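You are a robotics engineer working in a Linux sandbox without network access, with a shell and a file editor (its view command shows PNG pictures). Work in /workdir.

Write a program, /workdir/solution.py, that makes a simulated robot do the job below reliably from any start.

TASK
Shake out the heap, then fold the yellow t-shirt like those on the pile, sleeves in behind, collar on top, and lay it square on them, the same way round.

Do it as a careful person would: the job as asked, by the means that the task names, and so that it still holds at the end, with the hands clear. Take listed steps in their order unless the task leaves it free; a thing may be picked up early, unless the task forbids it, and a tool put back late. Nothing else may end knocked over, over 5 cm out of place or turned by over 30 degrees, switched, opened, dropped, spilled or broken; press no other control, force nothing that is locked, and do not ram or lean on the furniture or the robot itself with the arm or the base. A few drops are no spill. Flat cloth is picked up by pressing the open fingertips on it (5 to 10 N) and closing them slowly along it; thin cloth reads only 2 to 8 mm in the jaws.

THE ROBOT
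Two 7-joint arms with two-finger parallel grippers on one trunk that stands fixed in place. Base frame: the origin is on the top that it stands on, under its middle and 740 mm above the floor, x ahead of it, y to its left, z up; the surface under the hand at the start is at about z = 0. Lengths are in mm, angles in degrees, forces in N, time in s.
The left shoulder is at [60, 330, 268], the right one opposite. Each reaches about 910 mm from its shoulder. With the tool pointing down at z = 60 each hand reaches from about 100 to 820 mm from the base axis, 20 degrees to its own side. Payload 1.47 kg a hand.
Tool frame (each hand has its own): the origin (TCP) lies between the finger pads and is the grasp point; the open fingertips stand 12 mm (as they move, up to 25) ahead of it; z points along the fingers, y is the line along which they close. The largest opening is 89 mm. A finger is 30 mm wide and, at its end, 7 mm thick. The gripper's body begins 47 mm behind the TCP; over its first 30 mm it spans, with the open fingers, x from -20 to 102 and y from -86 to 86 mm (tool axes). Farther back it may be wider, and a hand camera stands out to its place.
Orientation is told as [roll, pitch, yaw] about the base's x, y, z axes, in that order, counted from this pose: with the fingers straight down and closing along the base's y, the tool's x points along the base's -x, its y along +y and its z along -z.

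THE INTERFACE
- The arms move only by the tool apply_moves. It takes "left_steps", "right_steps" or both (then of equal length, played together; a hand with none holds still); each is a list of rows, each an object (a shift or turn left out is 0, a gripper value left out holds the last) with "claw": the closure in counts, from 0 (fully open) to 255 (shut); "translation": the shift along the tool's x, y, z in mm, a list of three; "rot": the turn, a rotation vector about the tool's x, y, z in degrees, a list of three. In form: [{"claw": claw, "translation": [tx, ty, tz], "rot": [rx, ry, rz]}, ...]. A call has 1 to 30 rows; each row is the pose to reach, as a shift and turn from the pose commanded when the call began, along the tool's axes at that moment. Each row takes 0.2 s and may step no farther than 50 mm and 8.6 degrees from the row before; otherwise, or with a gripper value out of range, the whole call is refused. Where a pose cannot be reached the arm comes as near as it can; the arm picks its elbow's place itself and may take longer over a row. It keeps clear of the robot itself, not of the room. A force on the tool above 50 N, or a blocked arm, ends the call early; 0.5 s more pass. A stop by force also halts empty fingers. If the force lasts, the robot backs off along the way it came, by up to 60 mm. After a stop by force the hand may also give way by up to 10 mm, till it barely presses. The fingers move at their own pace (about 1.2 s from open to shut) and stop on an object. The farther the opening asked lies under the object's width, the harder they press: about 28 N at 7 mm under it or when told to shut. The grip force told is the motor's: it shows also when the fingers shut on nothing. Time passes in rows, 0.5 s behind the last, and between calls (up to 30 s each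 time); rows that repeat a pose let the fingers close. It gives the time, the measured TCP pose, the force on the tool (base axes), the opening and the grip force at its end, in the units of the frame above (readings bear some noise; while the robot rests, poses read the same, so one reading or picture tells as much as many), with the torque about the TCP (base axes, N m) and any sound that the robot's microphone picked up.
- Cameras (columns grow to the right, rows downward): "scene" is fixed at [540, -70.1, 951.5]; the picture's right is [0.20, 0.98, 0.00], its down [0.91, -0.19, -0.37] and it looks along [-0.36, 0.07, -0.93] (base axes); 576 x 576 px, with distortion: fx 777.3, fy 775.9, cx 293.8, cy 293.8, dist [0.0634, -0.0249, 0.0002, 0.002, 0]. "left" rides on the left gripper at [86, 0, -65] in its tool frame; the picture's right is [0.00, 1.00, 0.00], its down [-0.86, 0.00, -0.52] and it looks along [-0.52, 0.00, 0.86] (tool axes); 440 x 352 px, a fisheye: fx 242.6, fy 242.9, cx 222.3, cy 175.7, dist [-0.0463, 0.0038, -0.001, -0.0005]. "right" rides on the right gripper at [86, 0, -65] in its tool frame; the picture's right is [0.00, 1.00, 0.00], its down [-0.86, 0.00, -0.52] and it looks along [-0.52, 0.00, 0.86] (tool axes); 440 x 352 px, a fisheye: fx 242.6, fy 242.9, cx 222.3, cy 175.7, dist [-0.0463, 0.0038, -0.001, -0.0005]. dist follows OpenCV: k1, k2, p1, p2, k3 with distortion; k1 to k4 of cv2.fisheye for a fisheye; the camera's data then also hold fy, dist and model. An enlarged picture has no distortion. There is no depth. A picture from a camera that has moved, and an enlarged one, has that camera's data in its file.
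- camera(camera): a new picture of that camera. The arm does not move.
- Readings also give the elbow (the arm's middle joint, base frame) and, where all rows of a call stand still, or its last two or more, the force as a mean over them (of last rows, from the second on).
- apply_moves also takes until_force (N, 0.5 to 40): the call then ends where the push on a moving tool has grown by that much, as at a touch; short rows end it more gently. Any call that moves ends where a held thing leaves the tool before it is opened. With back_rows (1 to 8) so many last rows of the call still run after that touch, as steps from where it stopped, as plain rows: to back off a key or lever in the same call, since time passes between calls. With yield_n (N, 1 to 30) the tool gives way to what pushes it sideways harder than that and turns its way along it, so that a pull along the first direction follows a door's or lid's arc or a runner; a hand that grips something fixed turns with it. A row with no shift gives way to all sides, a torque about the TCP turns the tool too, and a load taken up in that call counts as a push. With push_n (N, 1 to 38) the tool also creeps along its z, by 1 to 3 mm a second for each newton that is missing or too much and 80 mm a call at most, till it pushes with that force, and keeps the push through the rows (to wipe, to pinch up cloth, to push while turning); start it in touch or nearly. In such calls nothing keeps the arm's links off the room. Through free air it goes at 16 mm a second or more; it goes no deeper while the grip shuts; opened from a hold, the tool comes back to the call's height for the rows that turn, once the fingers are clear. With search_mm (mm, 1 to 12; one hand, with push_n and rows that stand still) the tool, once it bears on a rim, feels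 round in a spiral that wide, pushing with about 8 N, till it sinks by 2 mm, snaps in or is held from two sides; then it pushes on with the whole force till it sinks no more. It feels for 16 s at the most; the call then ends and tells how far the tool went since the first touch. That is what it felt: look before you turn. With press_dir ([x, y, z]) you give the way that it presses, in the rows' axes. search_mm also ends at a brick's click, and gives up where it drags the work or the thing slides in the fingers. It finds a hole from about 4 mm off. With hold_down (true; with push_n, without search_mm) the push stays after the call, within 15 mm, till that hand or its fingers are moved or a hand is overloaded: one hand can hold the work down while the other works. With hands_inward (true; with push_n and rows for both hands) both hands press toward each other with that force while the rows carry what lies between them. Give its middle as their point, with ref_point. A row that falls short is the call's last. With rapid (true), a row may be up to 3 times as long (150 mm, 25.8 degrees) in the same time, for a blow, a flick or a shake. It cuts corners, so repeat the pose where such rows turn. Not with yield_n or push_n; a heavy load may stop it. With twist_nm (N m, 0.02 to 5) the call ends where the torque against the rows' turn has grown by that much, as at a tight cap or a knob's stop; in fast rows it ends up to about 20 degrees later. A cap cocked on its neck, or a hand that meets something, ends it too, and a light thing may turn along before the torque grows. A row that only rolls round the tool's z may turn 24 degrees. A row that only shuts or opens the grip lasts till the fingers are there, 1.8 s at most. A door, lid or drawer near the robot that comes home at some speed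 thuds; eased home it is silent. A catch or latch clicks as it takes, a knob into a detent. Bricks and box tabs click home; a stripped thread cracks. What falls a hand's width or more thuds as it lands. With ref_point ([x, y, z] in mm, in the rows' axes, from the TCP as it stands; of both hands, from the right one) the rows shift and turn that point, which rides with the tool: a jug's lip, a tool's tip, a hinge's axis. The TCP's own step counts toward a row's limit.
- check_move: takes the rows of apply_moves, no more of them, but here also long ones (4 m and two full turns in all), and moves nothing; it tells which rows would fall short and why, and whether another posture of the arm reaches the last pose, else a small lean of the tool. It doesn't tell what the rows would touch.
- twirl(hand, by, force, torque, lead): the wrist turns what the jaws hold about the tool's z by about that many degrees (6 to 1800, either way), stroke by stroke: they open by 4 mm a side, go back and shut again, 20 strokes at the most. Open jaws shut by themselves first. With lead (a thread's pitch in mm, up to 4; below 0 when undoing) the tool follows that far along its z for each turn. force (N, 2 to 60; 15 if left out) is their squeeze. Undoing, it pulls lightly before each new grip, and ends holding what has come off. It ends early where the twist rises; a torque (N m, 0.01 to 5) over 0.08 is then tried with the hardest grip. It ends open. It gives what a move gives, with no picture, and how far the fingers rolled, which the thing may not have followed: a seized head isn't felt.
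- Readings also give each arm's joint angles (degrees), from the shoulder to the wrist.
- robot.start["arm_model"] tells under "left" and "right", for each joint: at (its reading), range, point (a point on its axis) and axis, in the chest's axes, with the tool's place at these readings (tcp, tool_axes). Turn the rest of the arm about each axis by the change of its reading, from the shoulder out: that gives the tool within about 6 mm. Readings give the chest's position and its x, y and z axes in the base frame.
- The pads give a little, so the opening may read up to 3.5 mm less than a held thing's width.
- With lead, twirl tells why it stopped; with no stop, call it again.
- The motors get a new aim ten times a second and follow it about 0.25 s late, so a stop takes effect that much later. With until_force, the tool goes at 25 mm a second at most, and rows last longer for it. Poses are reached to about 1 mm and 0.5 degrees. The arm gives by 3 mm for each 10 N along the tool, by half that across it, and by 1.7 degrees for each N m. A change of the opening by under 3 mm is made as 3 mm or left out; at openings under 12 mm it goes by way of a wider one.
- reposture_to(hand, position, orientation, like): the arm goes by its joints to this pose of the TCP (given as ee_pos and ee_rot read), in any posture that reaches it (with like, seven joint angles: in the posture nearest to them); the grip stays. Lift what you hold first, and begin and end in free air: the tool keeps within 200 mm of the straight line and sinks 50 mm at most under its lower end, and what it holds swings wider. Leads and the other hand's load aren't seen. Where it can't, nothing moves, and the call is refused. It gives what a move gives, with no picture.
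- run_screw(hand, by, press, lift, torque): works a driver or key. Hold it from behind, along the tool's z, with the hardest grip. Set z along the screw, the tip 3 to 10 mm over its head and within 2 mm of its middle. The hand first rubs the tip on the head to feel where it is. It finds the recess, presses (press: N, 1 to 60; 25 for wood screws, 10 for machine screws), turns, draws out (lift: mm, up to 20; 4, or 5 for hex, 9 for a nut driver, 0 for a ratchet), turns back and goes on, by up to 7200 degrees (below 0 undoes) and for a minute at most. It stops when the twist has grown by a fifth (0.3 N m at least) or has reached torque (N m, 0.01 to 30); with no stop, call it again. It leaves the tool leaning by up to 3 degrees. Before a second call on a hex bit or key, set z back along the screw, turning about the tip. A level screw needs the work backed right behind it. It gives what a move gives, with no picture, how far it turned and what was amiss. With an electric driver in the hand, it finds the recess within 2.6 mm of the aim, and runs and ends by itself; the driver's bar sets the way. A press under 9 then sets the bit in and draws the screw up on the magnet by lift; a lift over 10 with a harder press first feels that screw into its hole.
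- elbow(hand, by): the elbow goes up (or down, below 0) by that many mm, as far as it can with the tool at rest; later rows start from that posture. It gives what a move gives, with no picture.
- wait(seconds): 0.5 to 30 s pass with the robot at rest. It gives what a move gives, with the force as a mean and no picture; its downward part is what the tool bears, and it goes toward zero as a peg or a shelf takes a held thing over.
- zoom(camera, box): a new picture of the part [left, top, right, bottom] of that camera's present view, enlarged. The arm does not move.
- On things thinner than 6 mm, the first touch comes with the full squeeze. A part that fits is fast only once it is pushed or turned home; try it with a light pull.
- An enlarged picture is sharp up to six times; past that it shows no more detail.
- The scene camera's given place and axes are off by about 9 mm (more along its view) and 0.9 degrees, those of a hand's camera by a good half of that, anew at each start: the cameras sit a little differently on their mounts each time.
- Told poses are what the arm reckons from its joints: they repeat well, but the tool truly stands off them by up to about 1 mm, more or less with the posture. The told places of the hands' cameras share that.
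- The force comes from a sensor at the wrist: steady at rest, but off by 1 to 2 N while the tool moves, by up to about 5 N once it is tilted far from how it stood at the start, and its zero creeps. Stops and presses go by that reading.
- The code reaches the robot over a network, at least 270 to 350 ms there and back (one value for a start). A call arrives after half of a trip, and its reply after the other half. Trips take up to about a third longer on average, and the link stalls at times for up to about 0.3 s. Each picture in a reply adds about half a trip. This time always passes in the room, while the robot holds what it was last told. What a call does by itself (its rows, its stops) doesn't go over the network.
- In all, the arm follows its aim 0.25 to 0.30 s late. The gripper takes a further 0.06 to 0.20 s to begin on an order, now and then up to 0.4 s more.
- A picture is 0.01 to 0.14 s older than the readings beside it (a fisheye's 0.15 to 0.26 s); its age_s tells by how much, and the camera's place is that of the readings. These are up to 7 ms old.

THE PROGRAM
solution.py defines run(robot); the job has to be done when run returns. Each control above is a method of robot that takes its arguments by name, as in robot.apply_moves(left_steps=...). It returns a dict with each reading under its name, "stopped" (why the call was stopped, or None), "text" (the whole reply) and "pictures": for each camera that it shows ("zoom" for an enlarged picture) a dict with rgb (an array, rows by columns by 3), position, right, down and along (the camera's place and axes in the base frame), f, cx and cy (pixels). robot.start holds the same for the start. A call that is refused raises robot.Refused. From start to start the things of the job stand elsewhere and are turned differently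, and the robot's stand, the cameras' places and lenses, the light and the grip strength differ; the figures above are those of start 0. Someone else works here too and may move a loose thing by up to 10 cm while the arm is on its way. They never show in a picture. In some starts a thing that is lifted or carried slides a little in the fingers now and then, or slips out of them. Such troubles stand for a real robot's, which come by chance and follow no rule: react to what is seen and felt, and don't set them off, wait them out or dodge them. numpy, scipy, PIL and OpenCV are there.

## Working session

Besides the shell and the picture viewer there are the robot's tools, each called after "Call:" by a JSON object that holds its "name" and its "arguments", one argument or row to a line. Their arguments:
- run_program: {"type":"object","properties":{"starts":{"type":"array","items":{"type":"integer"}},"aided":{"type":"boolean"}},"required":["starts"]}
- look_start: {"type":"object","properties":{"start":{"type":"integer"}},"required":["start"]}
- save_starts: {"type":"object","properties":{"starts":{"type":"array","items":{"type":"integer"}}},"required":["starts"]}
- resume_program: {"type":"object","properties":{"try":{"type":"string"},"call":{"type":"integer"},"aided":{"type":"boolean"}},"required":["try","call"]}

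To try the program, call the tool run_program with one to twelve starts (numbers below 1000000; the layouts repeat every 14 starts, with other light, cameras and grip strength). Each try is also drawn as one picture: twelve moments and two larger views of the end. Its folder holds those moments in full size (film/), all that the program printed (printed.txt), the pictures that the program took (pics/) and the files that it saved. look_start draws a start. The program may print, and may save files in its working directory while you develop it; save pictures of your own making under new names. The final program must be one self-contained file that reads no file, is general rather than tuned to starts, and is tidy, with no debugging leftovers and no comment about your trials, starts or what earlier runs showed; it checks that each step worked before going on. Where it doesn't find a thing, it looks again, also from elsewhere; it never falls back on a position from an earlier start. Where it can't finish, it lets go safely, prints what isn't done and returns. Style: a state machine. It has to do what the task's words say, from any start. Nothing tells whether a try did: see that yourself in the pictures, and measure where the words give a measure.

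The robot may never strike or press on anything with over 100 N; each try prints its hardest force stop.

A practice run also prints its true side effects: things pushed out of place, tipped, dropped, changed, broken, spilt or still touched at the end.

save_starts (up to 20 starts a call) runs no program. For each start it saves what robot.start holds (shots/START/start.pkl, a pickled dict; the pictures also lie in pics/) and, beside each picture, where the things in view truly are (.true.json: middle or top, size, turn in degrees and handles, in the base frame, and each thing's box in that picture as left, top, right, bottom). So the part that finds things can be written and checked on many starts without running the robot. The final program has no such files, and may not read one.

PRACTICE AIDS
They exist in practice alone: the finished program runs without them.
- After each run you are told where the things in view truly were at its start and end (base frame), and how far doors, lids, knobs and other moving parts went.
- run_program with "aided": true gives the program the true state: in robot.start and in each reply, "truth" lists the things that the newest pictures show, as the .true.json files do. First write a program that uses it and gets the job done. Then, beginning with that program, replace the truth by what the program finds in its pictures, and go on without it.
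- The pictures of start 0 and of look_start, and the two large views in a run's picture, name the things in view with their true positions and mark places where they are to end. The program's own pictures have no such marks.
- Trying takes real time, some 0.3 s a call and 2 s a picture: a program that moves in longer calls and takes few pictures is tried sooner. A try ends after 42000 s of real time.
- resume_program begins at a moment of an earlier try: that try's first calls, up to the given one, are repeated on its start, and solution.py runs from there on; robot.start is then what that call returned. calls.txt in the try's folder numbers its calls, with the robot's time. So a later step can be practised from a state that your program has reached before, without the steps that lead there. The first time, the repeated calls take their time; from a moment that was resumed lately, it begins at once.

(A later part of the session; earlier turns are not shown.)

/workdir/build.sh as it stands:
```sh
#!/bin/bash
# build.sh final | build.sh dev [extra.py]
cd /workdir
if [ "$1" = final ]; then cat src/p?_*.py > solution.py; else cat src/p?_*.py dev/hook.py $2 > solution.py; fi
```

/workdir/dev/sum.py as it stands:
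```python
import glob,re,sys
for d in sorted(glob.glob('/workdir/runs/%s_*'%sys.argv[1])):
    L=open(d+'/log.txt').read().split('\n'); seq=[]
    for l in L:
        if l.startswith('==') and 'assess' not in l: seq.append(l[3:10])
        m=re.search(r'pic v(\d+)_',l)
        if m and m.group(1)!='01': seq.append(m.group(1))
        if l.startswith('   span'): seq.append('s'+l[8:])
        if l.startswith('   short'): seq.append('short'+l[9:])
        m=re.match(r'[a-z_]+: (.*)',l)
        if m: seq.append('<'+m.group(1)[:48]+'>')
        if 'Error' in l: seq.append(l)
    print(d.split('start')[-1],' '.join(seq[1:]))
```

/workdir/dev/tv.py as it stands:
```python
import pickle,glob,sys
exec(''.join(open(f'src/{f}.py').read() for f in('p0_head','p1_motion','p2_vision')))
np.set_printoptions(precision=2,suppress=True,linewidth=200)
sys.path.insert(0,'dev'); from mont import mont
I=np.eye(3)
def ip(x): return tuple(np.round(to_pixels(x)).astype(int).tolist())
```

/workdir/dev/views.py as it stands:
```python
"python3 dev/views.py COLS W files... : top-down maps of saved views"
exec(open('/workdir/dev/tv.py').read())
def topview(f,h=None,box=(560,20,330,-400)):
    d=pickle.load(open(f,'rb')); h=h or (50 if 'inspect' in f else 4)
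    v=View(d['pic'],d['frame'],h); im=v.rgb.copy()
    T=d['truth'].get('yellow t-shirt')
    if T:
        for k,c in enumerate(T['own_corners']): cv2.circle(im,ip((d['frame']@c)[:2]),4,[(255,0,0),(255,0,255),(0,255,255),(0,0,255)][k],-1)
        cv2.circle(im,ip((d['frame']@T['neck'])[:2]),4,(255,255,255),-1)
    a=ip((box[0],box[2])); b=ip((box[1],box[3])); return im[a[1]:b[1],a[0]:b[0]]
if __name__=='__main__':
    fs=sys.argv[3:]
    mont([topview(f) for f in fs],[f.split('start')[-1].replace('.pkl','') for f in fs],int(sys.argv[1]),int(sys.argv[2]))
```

Call:
{"name": "run_program", "arguments": {
  "starts": [154,168,155,156,157,158,159,161,162,164,165,166],
  "aided": true
}}

```text
start 154: the program ran to its end; ended at 409 s after 123 calls; force stops 0; side effects: none; picture: runs/024_start154/film.png
truly, at the start (base frame, mm): yellow t-shirt middle [384.0, -8.0, 30.0], its own corners (two of the hem, then the upper outer ends) [[449.0, 39.0, 2.0], [369.0, 19.0, 4.0], [325.0, 56.0, 1.0], [488.0, -22.0, 1.0]], the middle of its top edge [301.0, -69.0, 9.0], 18% lying open; folded red t-shirt middle [475.0, -271.0, 31.0], turned 140.0 degrees; folded grey t-shirt middle [479.0, -277.0, 10.0], turned 138.0 degrees; black thumb nut middle [671.0, -287.0, 7.0], turned 45.0 degrees; black thumb nut middle [713.0, -244.0, 7.0], turned 45.0 degrees; spare sealer middle [705.0, -469.0, 56.0], turned 135.0 degrees; jaw cover middle [769.0, -405.0, 21.0], turned 135.0 degrees; scrap tray middle [613.0, -533.0, 13.0], turned 135.0 degrees; burnt element middle [800.0, -374.0, 19.0], turned 135.0 degrees; strip rest middle [800.0, -374.0, 8.0], turned 135.0 degrees; new element middle [831.0, -342.0, 19.0], turned 135.0 degrees; spare sealer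 arm middle [847.0, -611.0, 245.0], turned to 115.0 degrees (shut 0.0, open 115.0)
truly, at the end (base frame, mm): yellow t-shirt middle [214.0, -8.0, 12.0], its own corners (two of the hem, then the upper outer ends) [[188.0, 241.0, 2.0], [457.0, 11.0, 10.0], [387.0, -201.0, 4.0], [56.0, 132.0, 5.0]], the middle of its top edge [220.0, 1.0, 6.0], 55% lying open; black thumb nut middle [713.0, -244.0, 7.0], turned 45.0 degrees; black thumb nut middle [671.0, -287.0, 7.0], turned 45.0 degrees; folded red t-shirt middle [475.0, -271.0, 31.0], turned 140.0 degrees; folded grey t-shirt middle [479.0, -277.0, 10.0], turned 138.0 degrees; new element middle [831.0, -342.0, 19.0], turned 135.0 degrees
truly, parts that move: spare sealer arm turns from 0 (shut) to 115 (open) degrees: 115 at the start, 115 to 115 on the way, 115 at the end

start 168: the program ran to its end; ended at 371 s after 108 calls; force stops 0; side effects: none; picture: runs/024_start168/film.png
truly, at the start (base frame, mm): yellow t-shirt middle [384.0, -8.0, 30.0], its own corners (two of the hem, then the upper outer ends) [[449.0, 39.0, 2.0], [369.0, 19.0, 4.0], [325.0, 56.0, 1.0], [488.0, -22.0, 1.0]], the middle of its top edge [301.0, -69.0, 9.0], 18% lying open; folded red t-shirt middle [475.0, -271.0, 31.0], turned 140.0 degrees; folded grey t-shirt middle [479.0, -277.0, 10.0], turned 138.0 degrees; black thumb nut middle [671.0, -287.0, 7.0], turned 45.0 degrees; black thumb nut middle [713.0, -244.0, 7.0], turned 45.0 degrees; spare sealer middle [705.0, -469.0, 56.0], turned 135.0 degrees; jaw cover middle [769.0, -405.0, 21.0], turned 135.0 degrees; scrap tray middle [613.0, -533.0, 13.0], turned 135.0 degrees; burnt element middle [800.0, -374.0, 19.0], turned 135.0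 degrees
truly, at the end (base frame, mm): yellow t-shirt middle [281.0, 71.0, 0.0], its own corners (two of the hem, then the upper outer ends) [[368.0, -150.0, 9.0], [538.0, -73.0, 3.0], [362.0, 220.0, -120.0], [132.0, 150.0, 10.0]], the middle of its top edge [161.0, 254.0, 2.0], 76% lying open; black thumb nut middle [713.0, -244.0, 7.0], turned 45.0 degrees; black thumb nut middle [671.0, -287.0, 7.0], turned 45.0 degrees; folded red t-shirt middle [477.0, -272.0, 31.0], turned 141.0 degrees; folded grey t-shirt middle [481.0, -277.0, 10.0], turned 138.0 degrees; new element middle [831.0, -342.0, 19.0], turned 135.0 degrees
truly, parts that move: spare sealer arm turns from 0 (shut) to 115 (open) degrees: 115 at the start, 115 to 115 on the way, 115 at the end

start 155: the program ran to its end; ended at 465 s after 136 calls; force stops 0; side effects: none; picture: runs/024_start155/film.png
truly, at the start (base frame, mm): yellow t-shirt middle [369.0, -226.0, 30.0], its own corners (two of the hem, then the upper outer ends) [[445.0, -251.0, 2.0], [382.0, -198.0, 4.0], [386.0, -141.0, 1.0], [418.0, -319.0, 1.0]], the middle of its top edge [271.0, -195.0, 9.0], 18% lying open; folded red t-shirt middle [256.0, -484.0, 31.0], turned 87.0 degrees; black thumb nut middle [432.0, -627.0, 7.0], turned 0.0 degrees; black thumb nut middle [372.0, -627.0, 7.0], turned 0.0 degrees; folded grey t-shirt middle [259.0, -485.0, 10.0], turned 84.0 degrees; new element middle [446.0, -780.0, 19.0], turned 90.0 degrees; burnt element middle [402.0, -780.0, 19.0], turned 90.0 degrees; jaw cover middle [358.0, -780.0, 21.0], turned 90.0 degrees; strip rest middle [402.0, -780.0, 8.0], turned 90.0 degrees; spare sealer middle [267.0, -780.0, 56.0], turned 90.0 degrees
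truly, at the end (base frame, mm): yellow t-shirt middle [255.0, -479.0, 57.0], its own corners (two of the hem, then the upper outer ends) [[171.0, -510.0, 46.0], [168.0, -426.0, 52.0], [204.0, -424.0, 77.0], [240.0, -542.0, 50.0]], the middle of its top edge [139.0, -475.0, 43.0], 27% lying open; folded red t-shirt middle [256.0, -485.0, 31.0], turned 87.0 degrees; folded grey t-shirt middle [259.0, -485.0, 10.0], turned 84.0 degrees; black thumb nut middle [372.0, -627.0, 7.0], turned 0.0 degrees; white sample pot middle [437.0, 545.0, 20.0], turned 90.0 degrees; black thumb nut middle [432.0, -627.0, 7.0], turned 0.0 degrees; red sample pot middle [352.0, 545.0, 20.0], turned 90.0 degrees; spare sealer middle [267.0, -780.0, 56.0], turned 90.0 degrees

start 156: the program ran to its end; ended at 312 s after 96 calls; force stops 0; side effects: none; picture: runs/024_start156/film.png
truly, at the start (base frame, mm): yellow t-shirt middle [387.0, -166.0, 30.0], its own corners (two of the hem, then the upper outer ends) [[466.0, -177.0, 2.0], [395.0, -136.0, 4.0], [389.0, -79.0, 1.0], [452.0, -248.0, 1.0]], the middle of its top edge [285.0, -152.0, 9.0], 18% lying open; folded red t-shirt middle [281.0, -434.0, 31.0], turned 89.0 degrees; folded grey t-shirt middle [284.0, -436.0, 10.0], turned 86.0 degrees; black thumb nut middle [372.0, -577.0, 7.0], turned 0.0 degrees; black thumb nut middle [432.0, -577.0, 7.0], turned 0.0 degrees; jaw cover middle [358.0, -730.0, 21.0], turned 90.0 degrees; spare sealer middle [267.0, -730.0, 56.0], turned 90.0 degrees; burnt element middle [402.0, -730.0, 19.0], turned 90.0 degrees; new element middle [446.0, -730.0, 19.0], turned 90.0 degrees; strip rest middle [402.0, -730.0, 8.0], turned 90.0 degrees
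truly, at the end (base frame, mm): yellow t-shirt middle [286.0, -429.0, 57.0], its own corners (two of the hem, then the upper outer ends) [[175.0, -515.0, 50.0], [203.0, -383.0, 49.0], [232.0, -389.0, 77.0], [299.0, -489.0, 51.0]], the middle of its top edge [160.0, -430.0, 41.0], 28% lying open; folded red t-shirt middle [281.0, -434.0, 31.0], turned 89.0 degrees; black thumb nut middle [432.0, -577.0, 7.0], turned 0.0 degrees; folded grey t-shirt middle [284.0, -436.0, 10.0], turned 86.0 degrees; black thumb nut middle [372.0, -577.0, 7.0], turned 0.0 degrees
truly, parts that move: spare sealer arm turns from 0 (shut) to 115 (open) degrees: 115 at the start, 115 to 115 on the way, 115 at the end

start 157: the program ran to its end; ended at 310 s after 93 calls; force stops 0; side effects: none; picture: runs/024_start157/film.png
truly, at the start (base frame, mm): yellow t-shirt middle [359.0, -59.0, 30.0], its own corners (two of the hem, then the upper outer ends) [[440.0, -55.0, 2.0], [361.0, -28.0, 4.0], [345.0, 27.0, 1.0], [439.0, -127.0, 1.0]], the middle of its top edge [257.0, -65.0, 9.0], 18% lying open; folded red t-shirt middle [281.0, -333.0, 31.0], turned 89.0 degrees; folded grey t-shirt middle [284.0, -336.0, 10.0], turned 87.0 degrees; black thumb nut middle [372.0, -477.0, 7.0], turned 0.0 degrees; black thumb nut middle [432.0, -477.0, 7.0], turned 0.0 degrees
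truly, at the end (base frame, mm): yellow t-shirt middle [294.0, -343.0, 56.0], its own corners (two of the hem, then the upper outer ends) [[184.0, -410.0, 49.0], [183.0, -273.0, 48.0], [249.0, -297.0, 72.0], [300.0, -409.0, 50.0]], the middle of its top edge [169.0, -353.0, 43.0], 29% lying open; black thumb nut middle [432.0, -477.0, 7.0], turned 0.0 degrees; folded red t-shirt middle [283.0, -341.0, 31.0], turned 90.0 degrees; black thumb nut middle [372.0, -477.0, 7.0], turned 0.0 degrees; folded grey t-shirt middle [285.0, -338.0, 10.0], turned 87.0 degrees; new element middle [446.0, -630.0, 19.0], turned 90.0 degrees; burnt element middle [402.0, -630.0, 19.0], turned 90.0 degrees
truly, parts that move: spare sealer arm turns from 0 (shut) to 115 (open) degrees: 115 at the start, 115 to 115 on the way, 115 at the end

start 158: the program ran to its end; ended at 381 s after 108 calls; force stops 0; side effects: none; picture: runs/024_start158/film.png
truly, at the start (base frame, mm): yellow t-shirt middle [360.0, -55.0, 30.0], its own corners (two of the hem, then the upper outer ends) [[441.0, -52.0, 2.0], [363.0, -24.0, 4.0], [348.0, 31.0, 1.0], [439.0, -125.0, 1.0]], the middle of its top edge [258.0, -59.0, 9.0], 18% lying open; folded red t-shirt middle [285.0, -330.0, 31.0], turned 96.0 degrees; folded grey t-shirt middle [284.0, -338.0, 10.0], turned 94.0 degrees; black thumb nut middle [372.0, -477.0, 7.0], turned 0.0 degrees; black thumb nut middle [432.0, -477.0, 7.0], turned 0.0 degrees
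truly, at the end (base frame, mm): yellow t-shirt middle [265.0, 57.0, 7.0], its own corners (two of the hem, then the upper outer ends) [[366.0, -212.0, 11.0], [186.0, -182.0, 8.0], [217.0, 200.0, 5.0], [509.0, 163.0, 6.0]], the middle of its top edge [245.0, 272.0, 2.0], 70% lying open; black thumb nut middle [432.0, -477.0, 7.0], turned 0.0 degrees; folded red t-shirt middle [285.0, -330.0, 31.0], turned 96.0 degrees; black thumb nut middle [372.0, -477.0, 7.0], turned 0.0 degrees; folded grey t-shirt middle [284.0, -338.0, 10.0], turned 94.0 degrees; new element middle [446.0, -630.0, 19.0], turned 90.0 degrees; burnt element middle [402.0, -630.0, 19.0], turned 90.0 degrees
truly, parts that move: spare sealer arm turns from 0 (shut) to 115 (open) degrees: 115 at the start, 115 to 115 on the way, 115 at the end

start 159: the program ran to its end; ended at 395 s after 111 calls; force stops 0; side effects: none; picture: runs/024_start159/film.png
truly, at the start (base frame, mm): yellow t-shirt middle [332.0, -160.0, 30.0], its own corners (two of the hem, then the upper outer ends) [[410.0, -177.0, 2.0], [342.0, -131.0, 4.0], [340.0, -74.0, 1.0], [391.0, -247.0, 1.0]], the middle of its top edge [231.0, -140.0, 9.0], 18% lying open; black thumb nut middle [372.0, -577.0, 7.0], turned 0.0 degrees; black thumb nut middle [432.0, -577.0, 7.0], turned 0.0 degrees; folded red t-shirt middle [279.0, -434.0, 31.0], turned 91.0 degrees; folded grey t-shirt middle [282.0, -438.0, 10.0], turned 89.0 degrees; jaw cover middle [358.0, -730.0, 21.0], turned 90.0 degrees; burnt element middle [402.0, -730.0, 19.0], turned 90.0 degrees; spare sealer middle [267.0, -730.0, 56.0], turned 90.0 degrees; new element middle [446.0, -730.0, 19.0], turned 90.0 degrees; strip rest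 middle [402.0, -730.0, 8.0], turned 90.0 degrees; spare sealer arm middle [267.0, -931.0, 245.0], turned to 115.0 degrees (shut 0.0, open 115.0)
truly, at the end (base frame, mm): yellow t-shirt middle [290.0, 8.0, 5.0], its own corners (two of the hem, then the upper outer ends) [[433.0, -258.0, 2.0], [234.0, -238.0, 12.0], [215.0, 138.0, 5.0], [529.0, 121.0, -23.0]], the middle of its top edge [275.0, 224.0, 2.0], 79% lying open; folded red t-shirt middle [279.0, -434.0, 31.0], turned 91.0 degrees; black thumb nut middle [432.0, -577.0, 7.0], turned 0.0 degrees; folded grey t-shirt middle [282.0, -438.0, 10.0], turned 89.0 degrees; black thumb nut middle [372.0, -577.0, 7.0], turned 0.0 degrees
truly, parts that move: spare sealer arm turns from 0 (shut) to 115 (open) degrees: 115 at the start, 115 to 115 on the way, 115 at the end

start 161: the program ran to its end; ended at 377 s after 111 calls; force stops 0; side effects: none; picture: runs/024_start161/film.png
truly, at the start (base frame, mm): yellow t-shirt middle [311.0, -318.0, 30.0], its own corners (two of the hem, then the upper outer ends) [[392.0, -326.0, 2.0], [318.0, -288.0, 4.0], [309.0, -232.0, 1.0], [381.0, -397.0, 1.0]], the middle of its top edge [210.0, -311.0, 9.0], 18% lying open; folded red t-shirt middle [172.0, -569.0, 31.0], turned 98.0 degrees; folded grey t-shirt middle [172.0, -578.0, 10.0], turned 95.0 degrees; black thumb nut middle [322.0, -727.0, 7.0], turned 0.0 degrees; black thumb nut middle [382.0, -727.0, 7.0], turned 0.0 degrees
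truly, at the end (base frame, mm): yellow t-shirt middle [224.0, -110.0, 14.0], its own corners (two of the hem, then the upper outer ends) [[115.0, 135.0, 10.0], [303.0, -117.0, 1.0], [284.0, -160.0, 3.0], [443.0, -77.0, 8.0]], the middle of its top edge [229.0, -191.0, 2.0], 41% lying open; folded red t-shirt middle [172.0, -570.0, 31.0], turned 98.0 degrees

start 162: the program ran to its end; ended at 386 s after 112 calls; force stops 0; side effects: none; picture: runs/024_start162/film.png
truly, at the start (base frame, mm): yellow t-shirt middle [269.0, -308.0, 30.0], its own corners (two of the hem, then the upper outer ends) [[341.0, -344.0, 2.0], [286.0, -282.0, 4.0], [298.0, -227.0, 1.0], [305.0, -407.0, 1.0]], the middle of its top edge [177.0, -263.0, 9.0], 18% lying open; folded red t-shirt middle [198.0, -584.0, 31.0], turned 89.0 degrees; folded grey t-shirt middle [201.0, -586.0, 10.0], turned 86.0 degrees; black thumb nut middle [322.0, -727.0, 7.0], turned 0.0 degrees; black thumb nut middle [382.0, -727.0, 7.0], turned 0.0 degrees
truly, at the end (base frame, mm): yellow t-shirt middle [181.0, 13.0, 7.0], its own corners (two of the hem, then the upper outer ends) [[437.0, 106.0, 2.0], [317.0, -225.0, 8.0], [168.0, -178.0, 4.0], [75.0, 115.0, 1.0]], the middle of its top edge [194.0, 92.0, 6.0], 65% lying open; folded red t-shirt middle [198.0, -584.0, 31.0], turned 89.0 degrees

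start 164: the program ran to its end; ended at 394 s after 113 calls; force stops 0; side effects: none; picture: runs/024_start164/film.png
truly, at the start (base frame, mm): yellow t-shirt middle [344.0, -24.0, 30.0], its own corners (two of the hem, then the upper outer ends) [[425.0, -24.0, 2.0], [348.0, 7.0, 4.0], [335.0, 62.0, 1.0], [420.0, -97.0, 1.0]], the middle of its top edge [242.0, -25.0, 9.0], 18% lying open; folded red t-shirt middle [296.0, -334.0, 31.0], turned 89.0 degrees; folded grey t-shirt middle [298.0, -336.0, 10.0], turned 86.0 degrees; black thumb nut middle [432.0, -477.0, 7.0], turned 0.0 degrees; black thumb nut middle [372.0, -477.0, 7.0], turned 0.0 degrees
truly, at the end (base frame, mm): yellow t-shirt middle [281.0, 54.0, 5.0], its own corners (two of the hem, then the upper outer ends) [[420.0, -202.0, 2.0], [234.0, -196.0, 15.0], [206.0, 186.0, 5.0], [523.0, 172.0, -3.0]], the middle of its top edge [257.0, 272.0, 2.0], 76% lying open; black thumb nut middle [432.0, -477.0, 7.0], turned 0.0 degrees; folded red t-shirt middle [296.0, -334.0, 31.0], turned 89.0 degrees; black thumb nut middle [372.0, -477.0, 7.0], turned 0.0 degrees; folded grey t-shirt middle [298.0, -336.0, 10.0], turned 86.0 degrees; new element middle [446.0, -630.0, 19.0], turned 90.0 degrees; burnt element middle [402.0, -630.0, 19.0], turned 90.0 degrees

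start 165: the program ran to its end; ended at 381 s after 107 calls; force stops 0; side effects: none; picture: runs/024_start165/film.png
truly, at the start (base frame, mm): yellow t-shirt middle [303.0, -295.0, 30.0], its own corners (two of the hem, then the upper outer ends) [[384.0, -302.0, 2.0], [310.0, -265.0, 4.0], [300.0, -209.0, 1.0], [374.0, -373.0, 1.0]], the middle of its top edge [202.0, -289.0, 9.0], 18% lying open; folded red t-shirt middle [216.0, -575.0, 31.0], turned 94.0 degrees; folded grey t-shirt middle [216.0, -581.0, 10.0], turned 92.0 degrees; black thumb nut middle [382.0, -727.0, 7.0], turned 0.0 degrees; black thumb nut middle [322.0, -727.0, 7.0], turned 0.0 degrees
truly, at the end (base frame, mm): yellow t-shirt middle [242.0, 17.0, 6.0], its own corners (two of the hem, then the upper outer ends) [[372.0, -245.0, 13.0], [154.0, -232.0, 17.0], [184.0, 149.0, 5.0], [474.0, 135.0, -22.0]], the middle of its top edge [217.0, 234.0, 2.0], 73% lying open; folded red t-shirt middle [216.0, -575.0, 31.0], turned 94.0 degrees; folded grey t-shirt middle [216.0, -581.0, 10.0], turned 92.0 degrees

start 166: the program ran to its end; ended at 394 s after 109 calls; force stops 0; side effects: none; picture: runs/024_start166/film.png
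truly, at the start (base frame, mm): yellow t-shirt middle [386.0, -54.0, 30.0], its own corners (two of the hem, then the upper outer ends) [[464.0, -74.0, 2.0], [397.0, -25.0, 4.0], [397.0, 32.0, 1.0], [441.0, -142.0, 1.0]], the middle of its top edge [286.0, -29.0, 9.0], 18% lying open; folded red t-shirt middle [320.0, -339.0, 31.0], turned 82.0 degrees; folded grey t-shirt middle [323.0, -335.0, 10.0], turned 80.0 degrees; black thumb nut middle [372.0, -477.0, 7.0], turned 0.0 degrees; black thumb nut middle [432.0, -477.0, 7.0], turned 0.0 degrees
truly, at the end (base frame, mm): yellow t-shirt middle [226.0, 5.0, 9.0], its own corners (two of the hem, then the upper outer ends) [[371.0, 169.0, 2.0], [183.0, 293.0, 4.0], [391.0, -34.0, 5.0], [342.0, -172.0, 12.0]], the middle of its top edge [194.0, -141.0, 6.0], 50% lying open; folded red t-shirt middle [320.0, -339.0, 31.0], turned 82.0 degrees; black thumb nut middle [432.0, -477.0, 7.0], turned 0.0 degrees; folded grey t-shirt middle [323.0, -335.0, 10.0], turned 80.0 degrees; black thumb nut middle [372.0, -477.0, 7.0], turned 0.0 degrees; new element middle [446.0, -630.0, 19.0], turned 90.0 degrees; burnt element middle [402.0, -630.0, 19.0], turned 90.0 degrees
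truly, parts that move: spare sealer arm turns from 0 (shut) to 115 (open) degrees: 115 at the start, 115 to 115 on the way, 115 at the end
```

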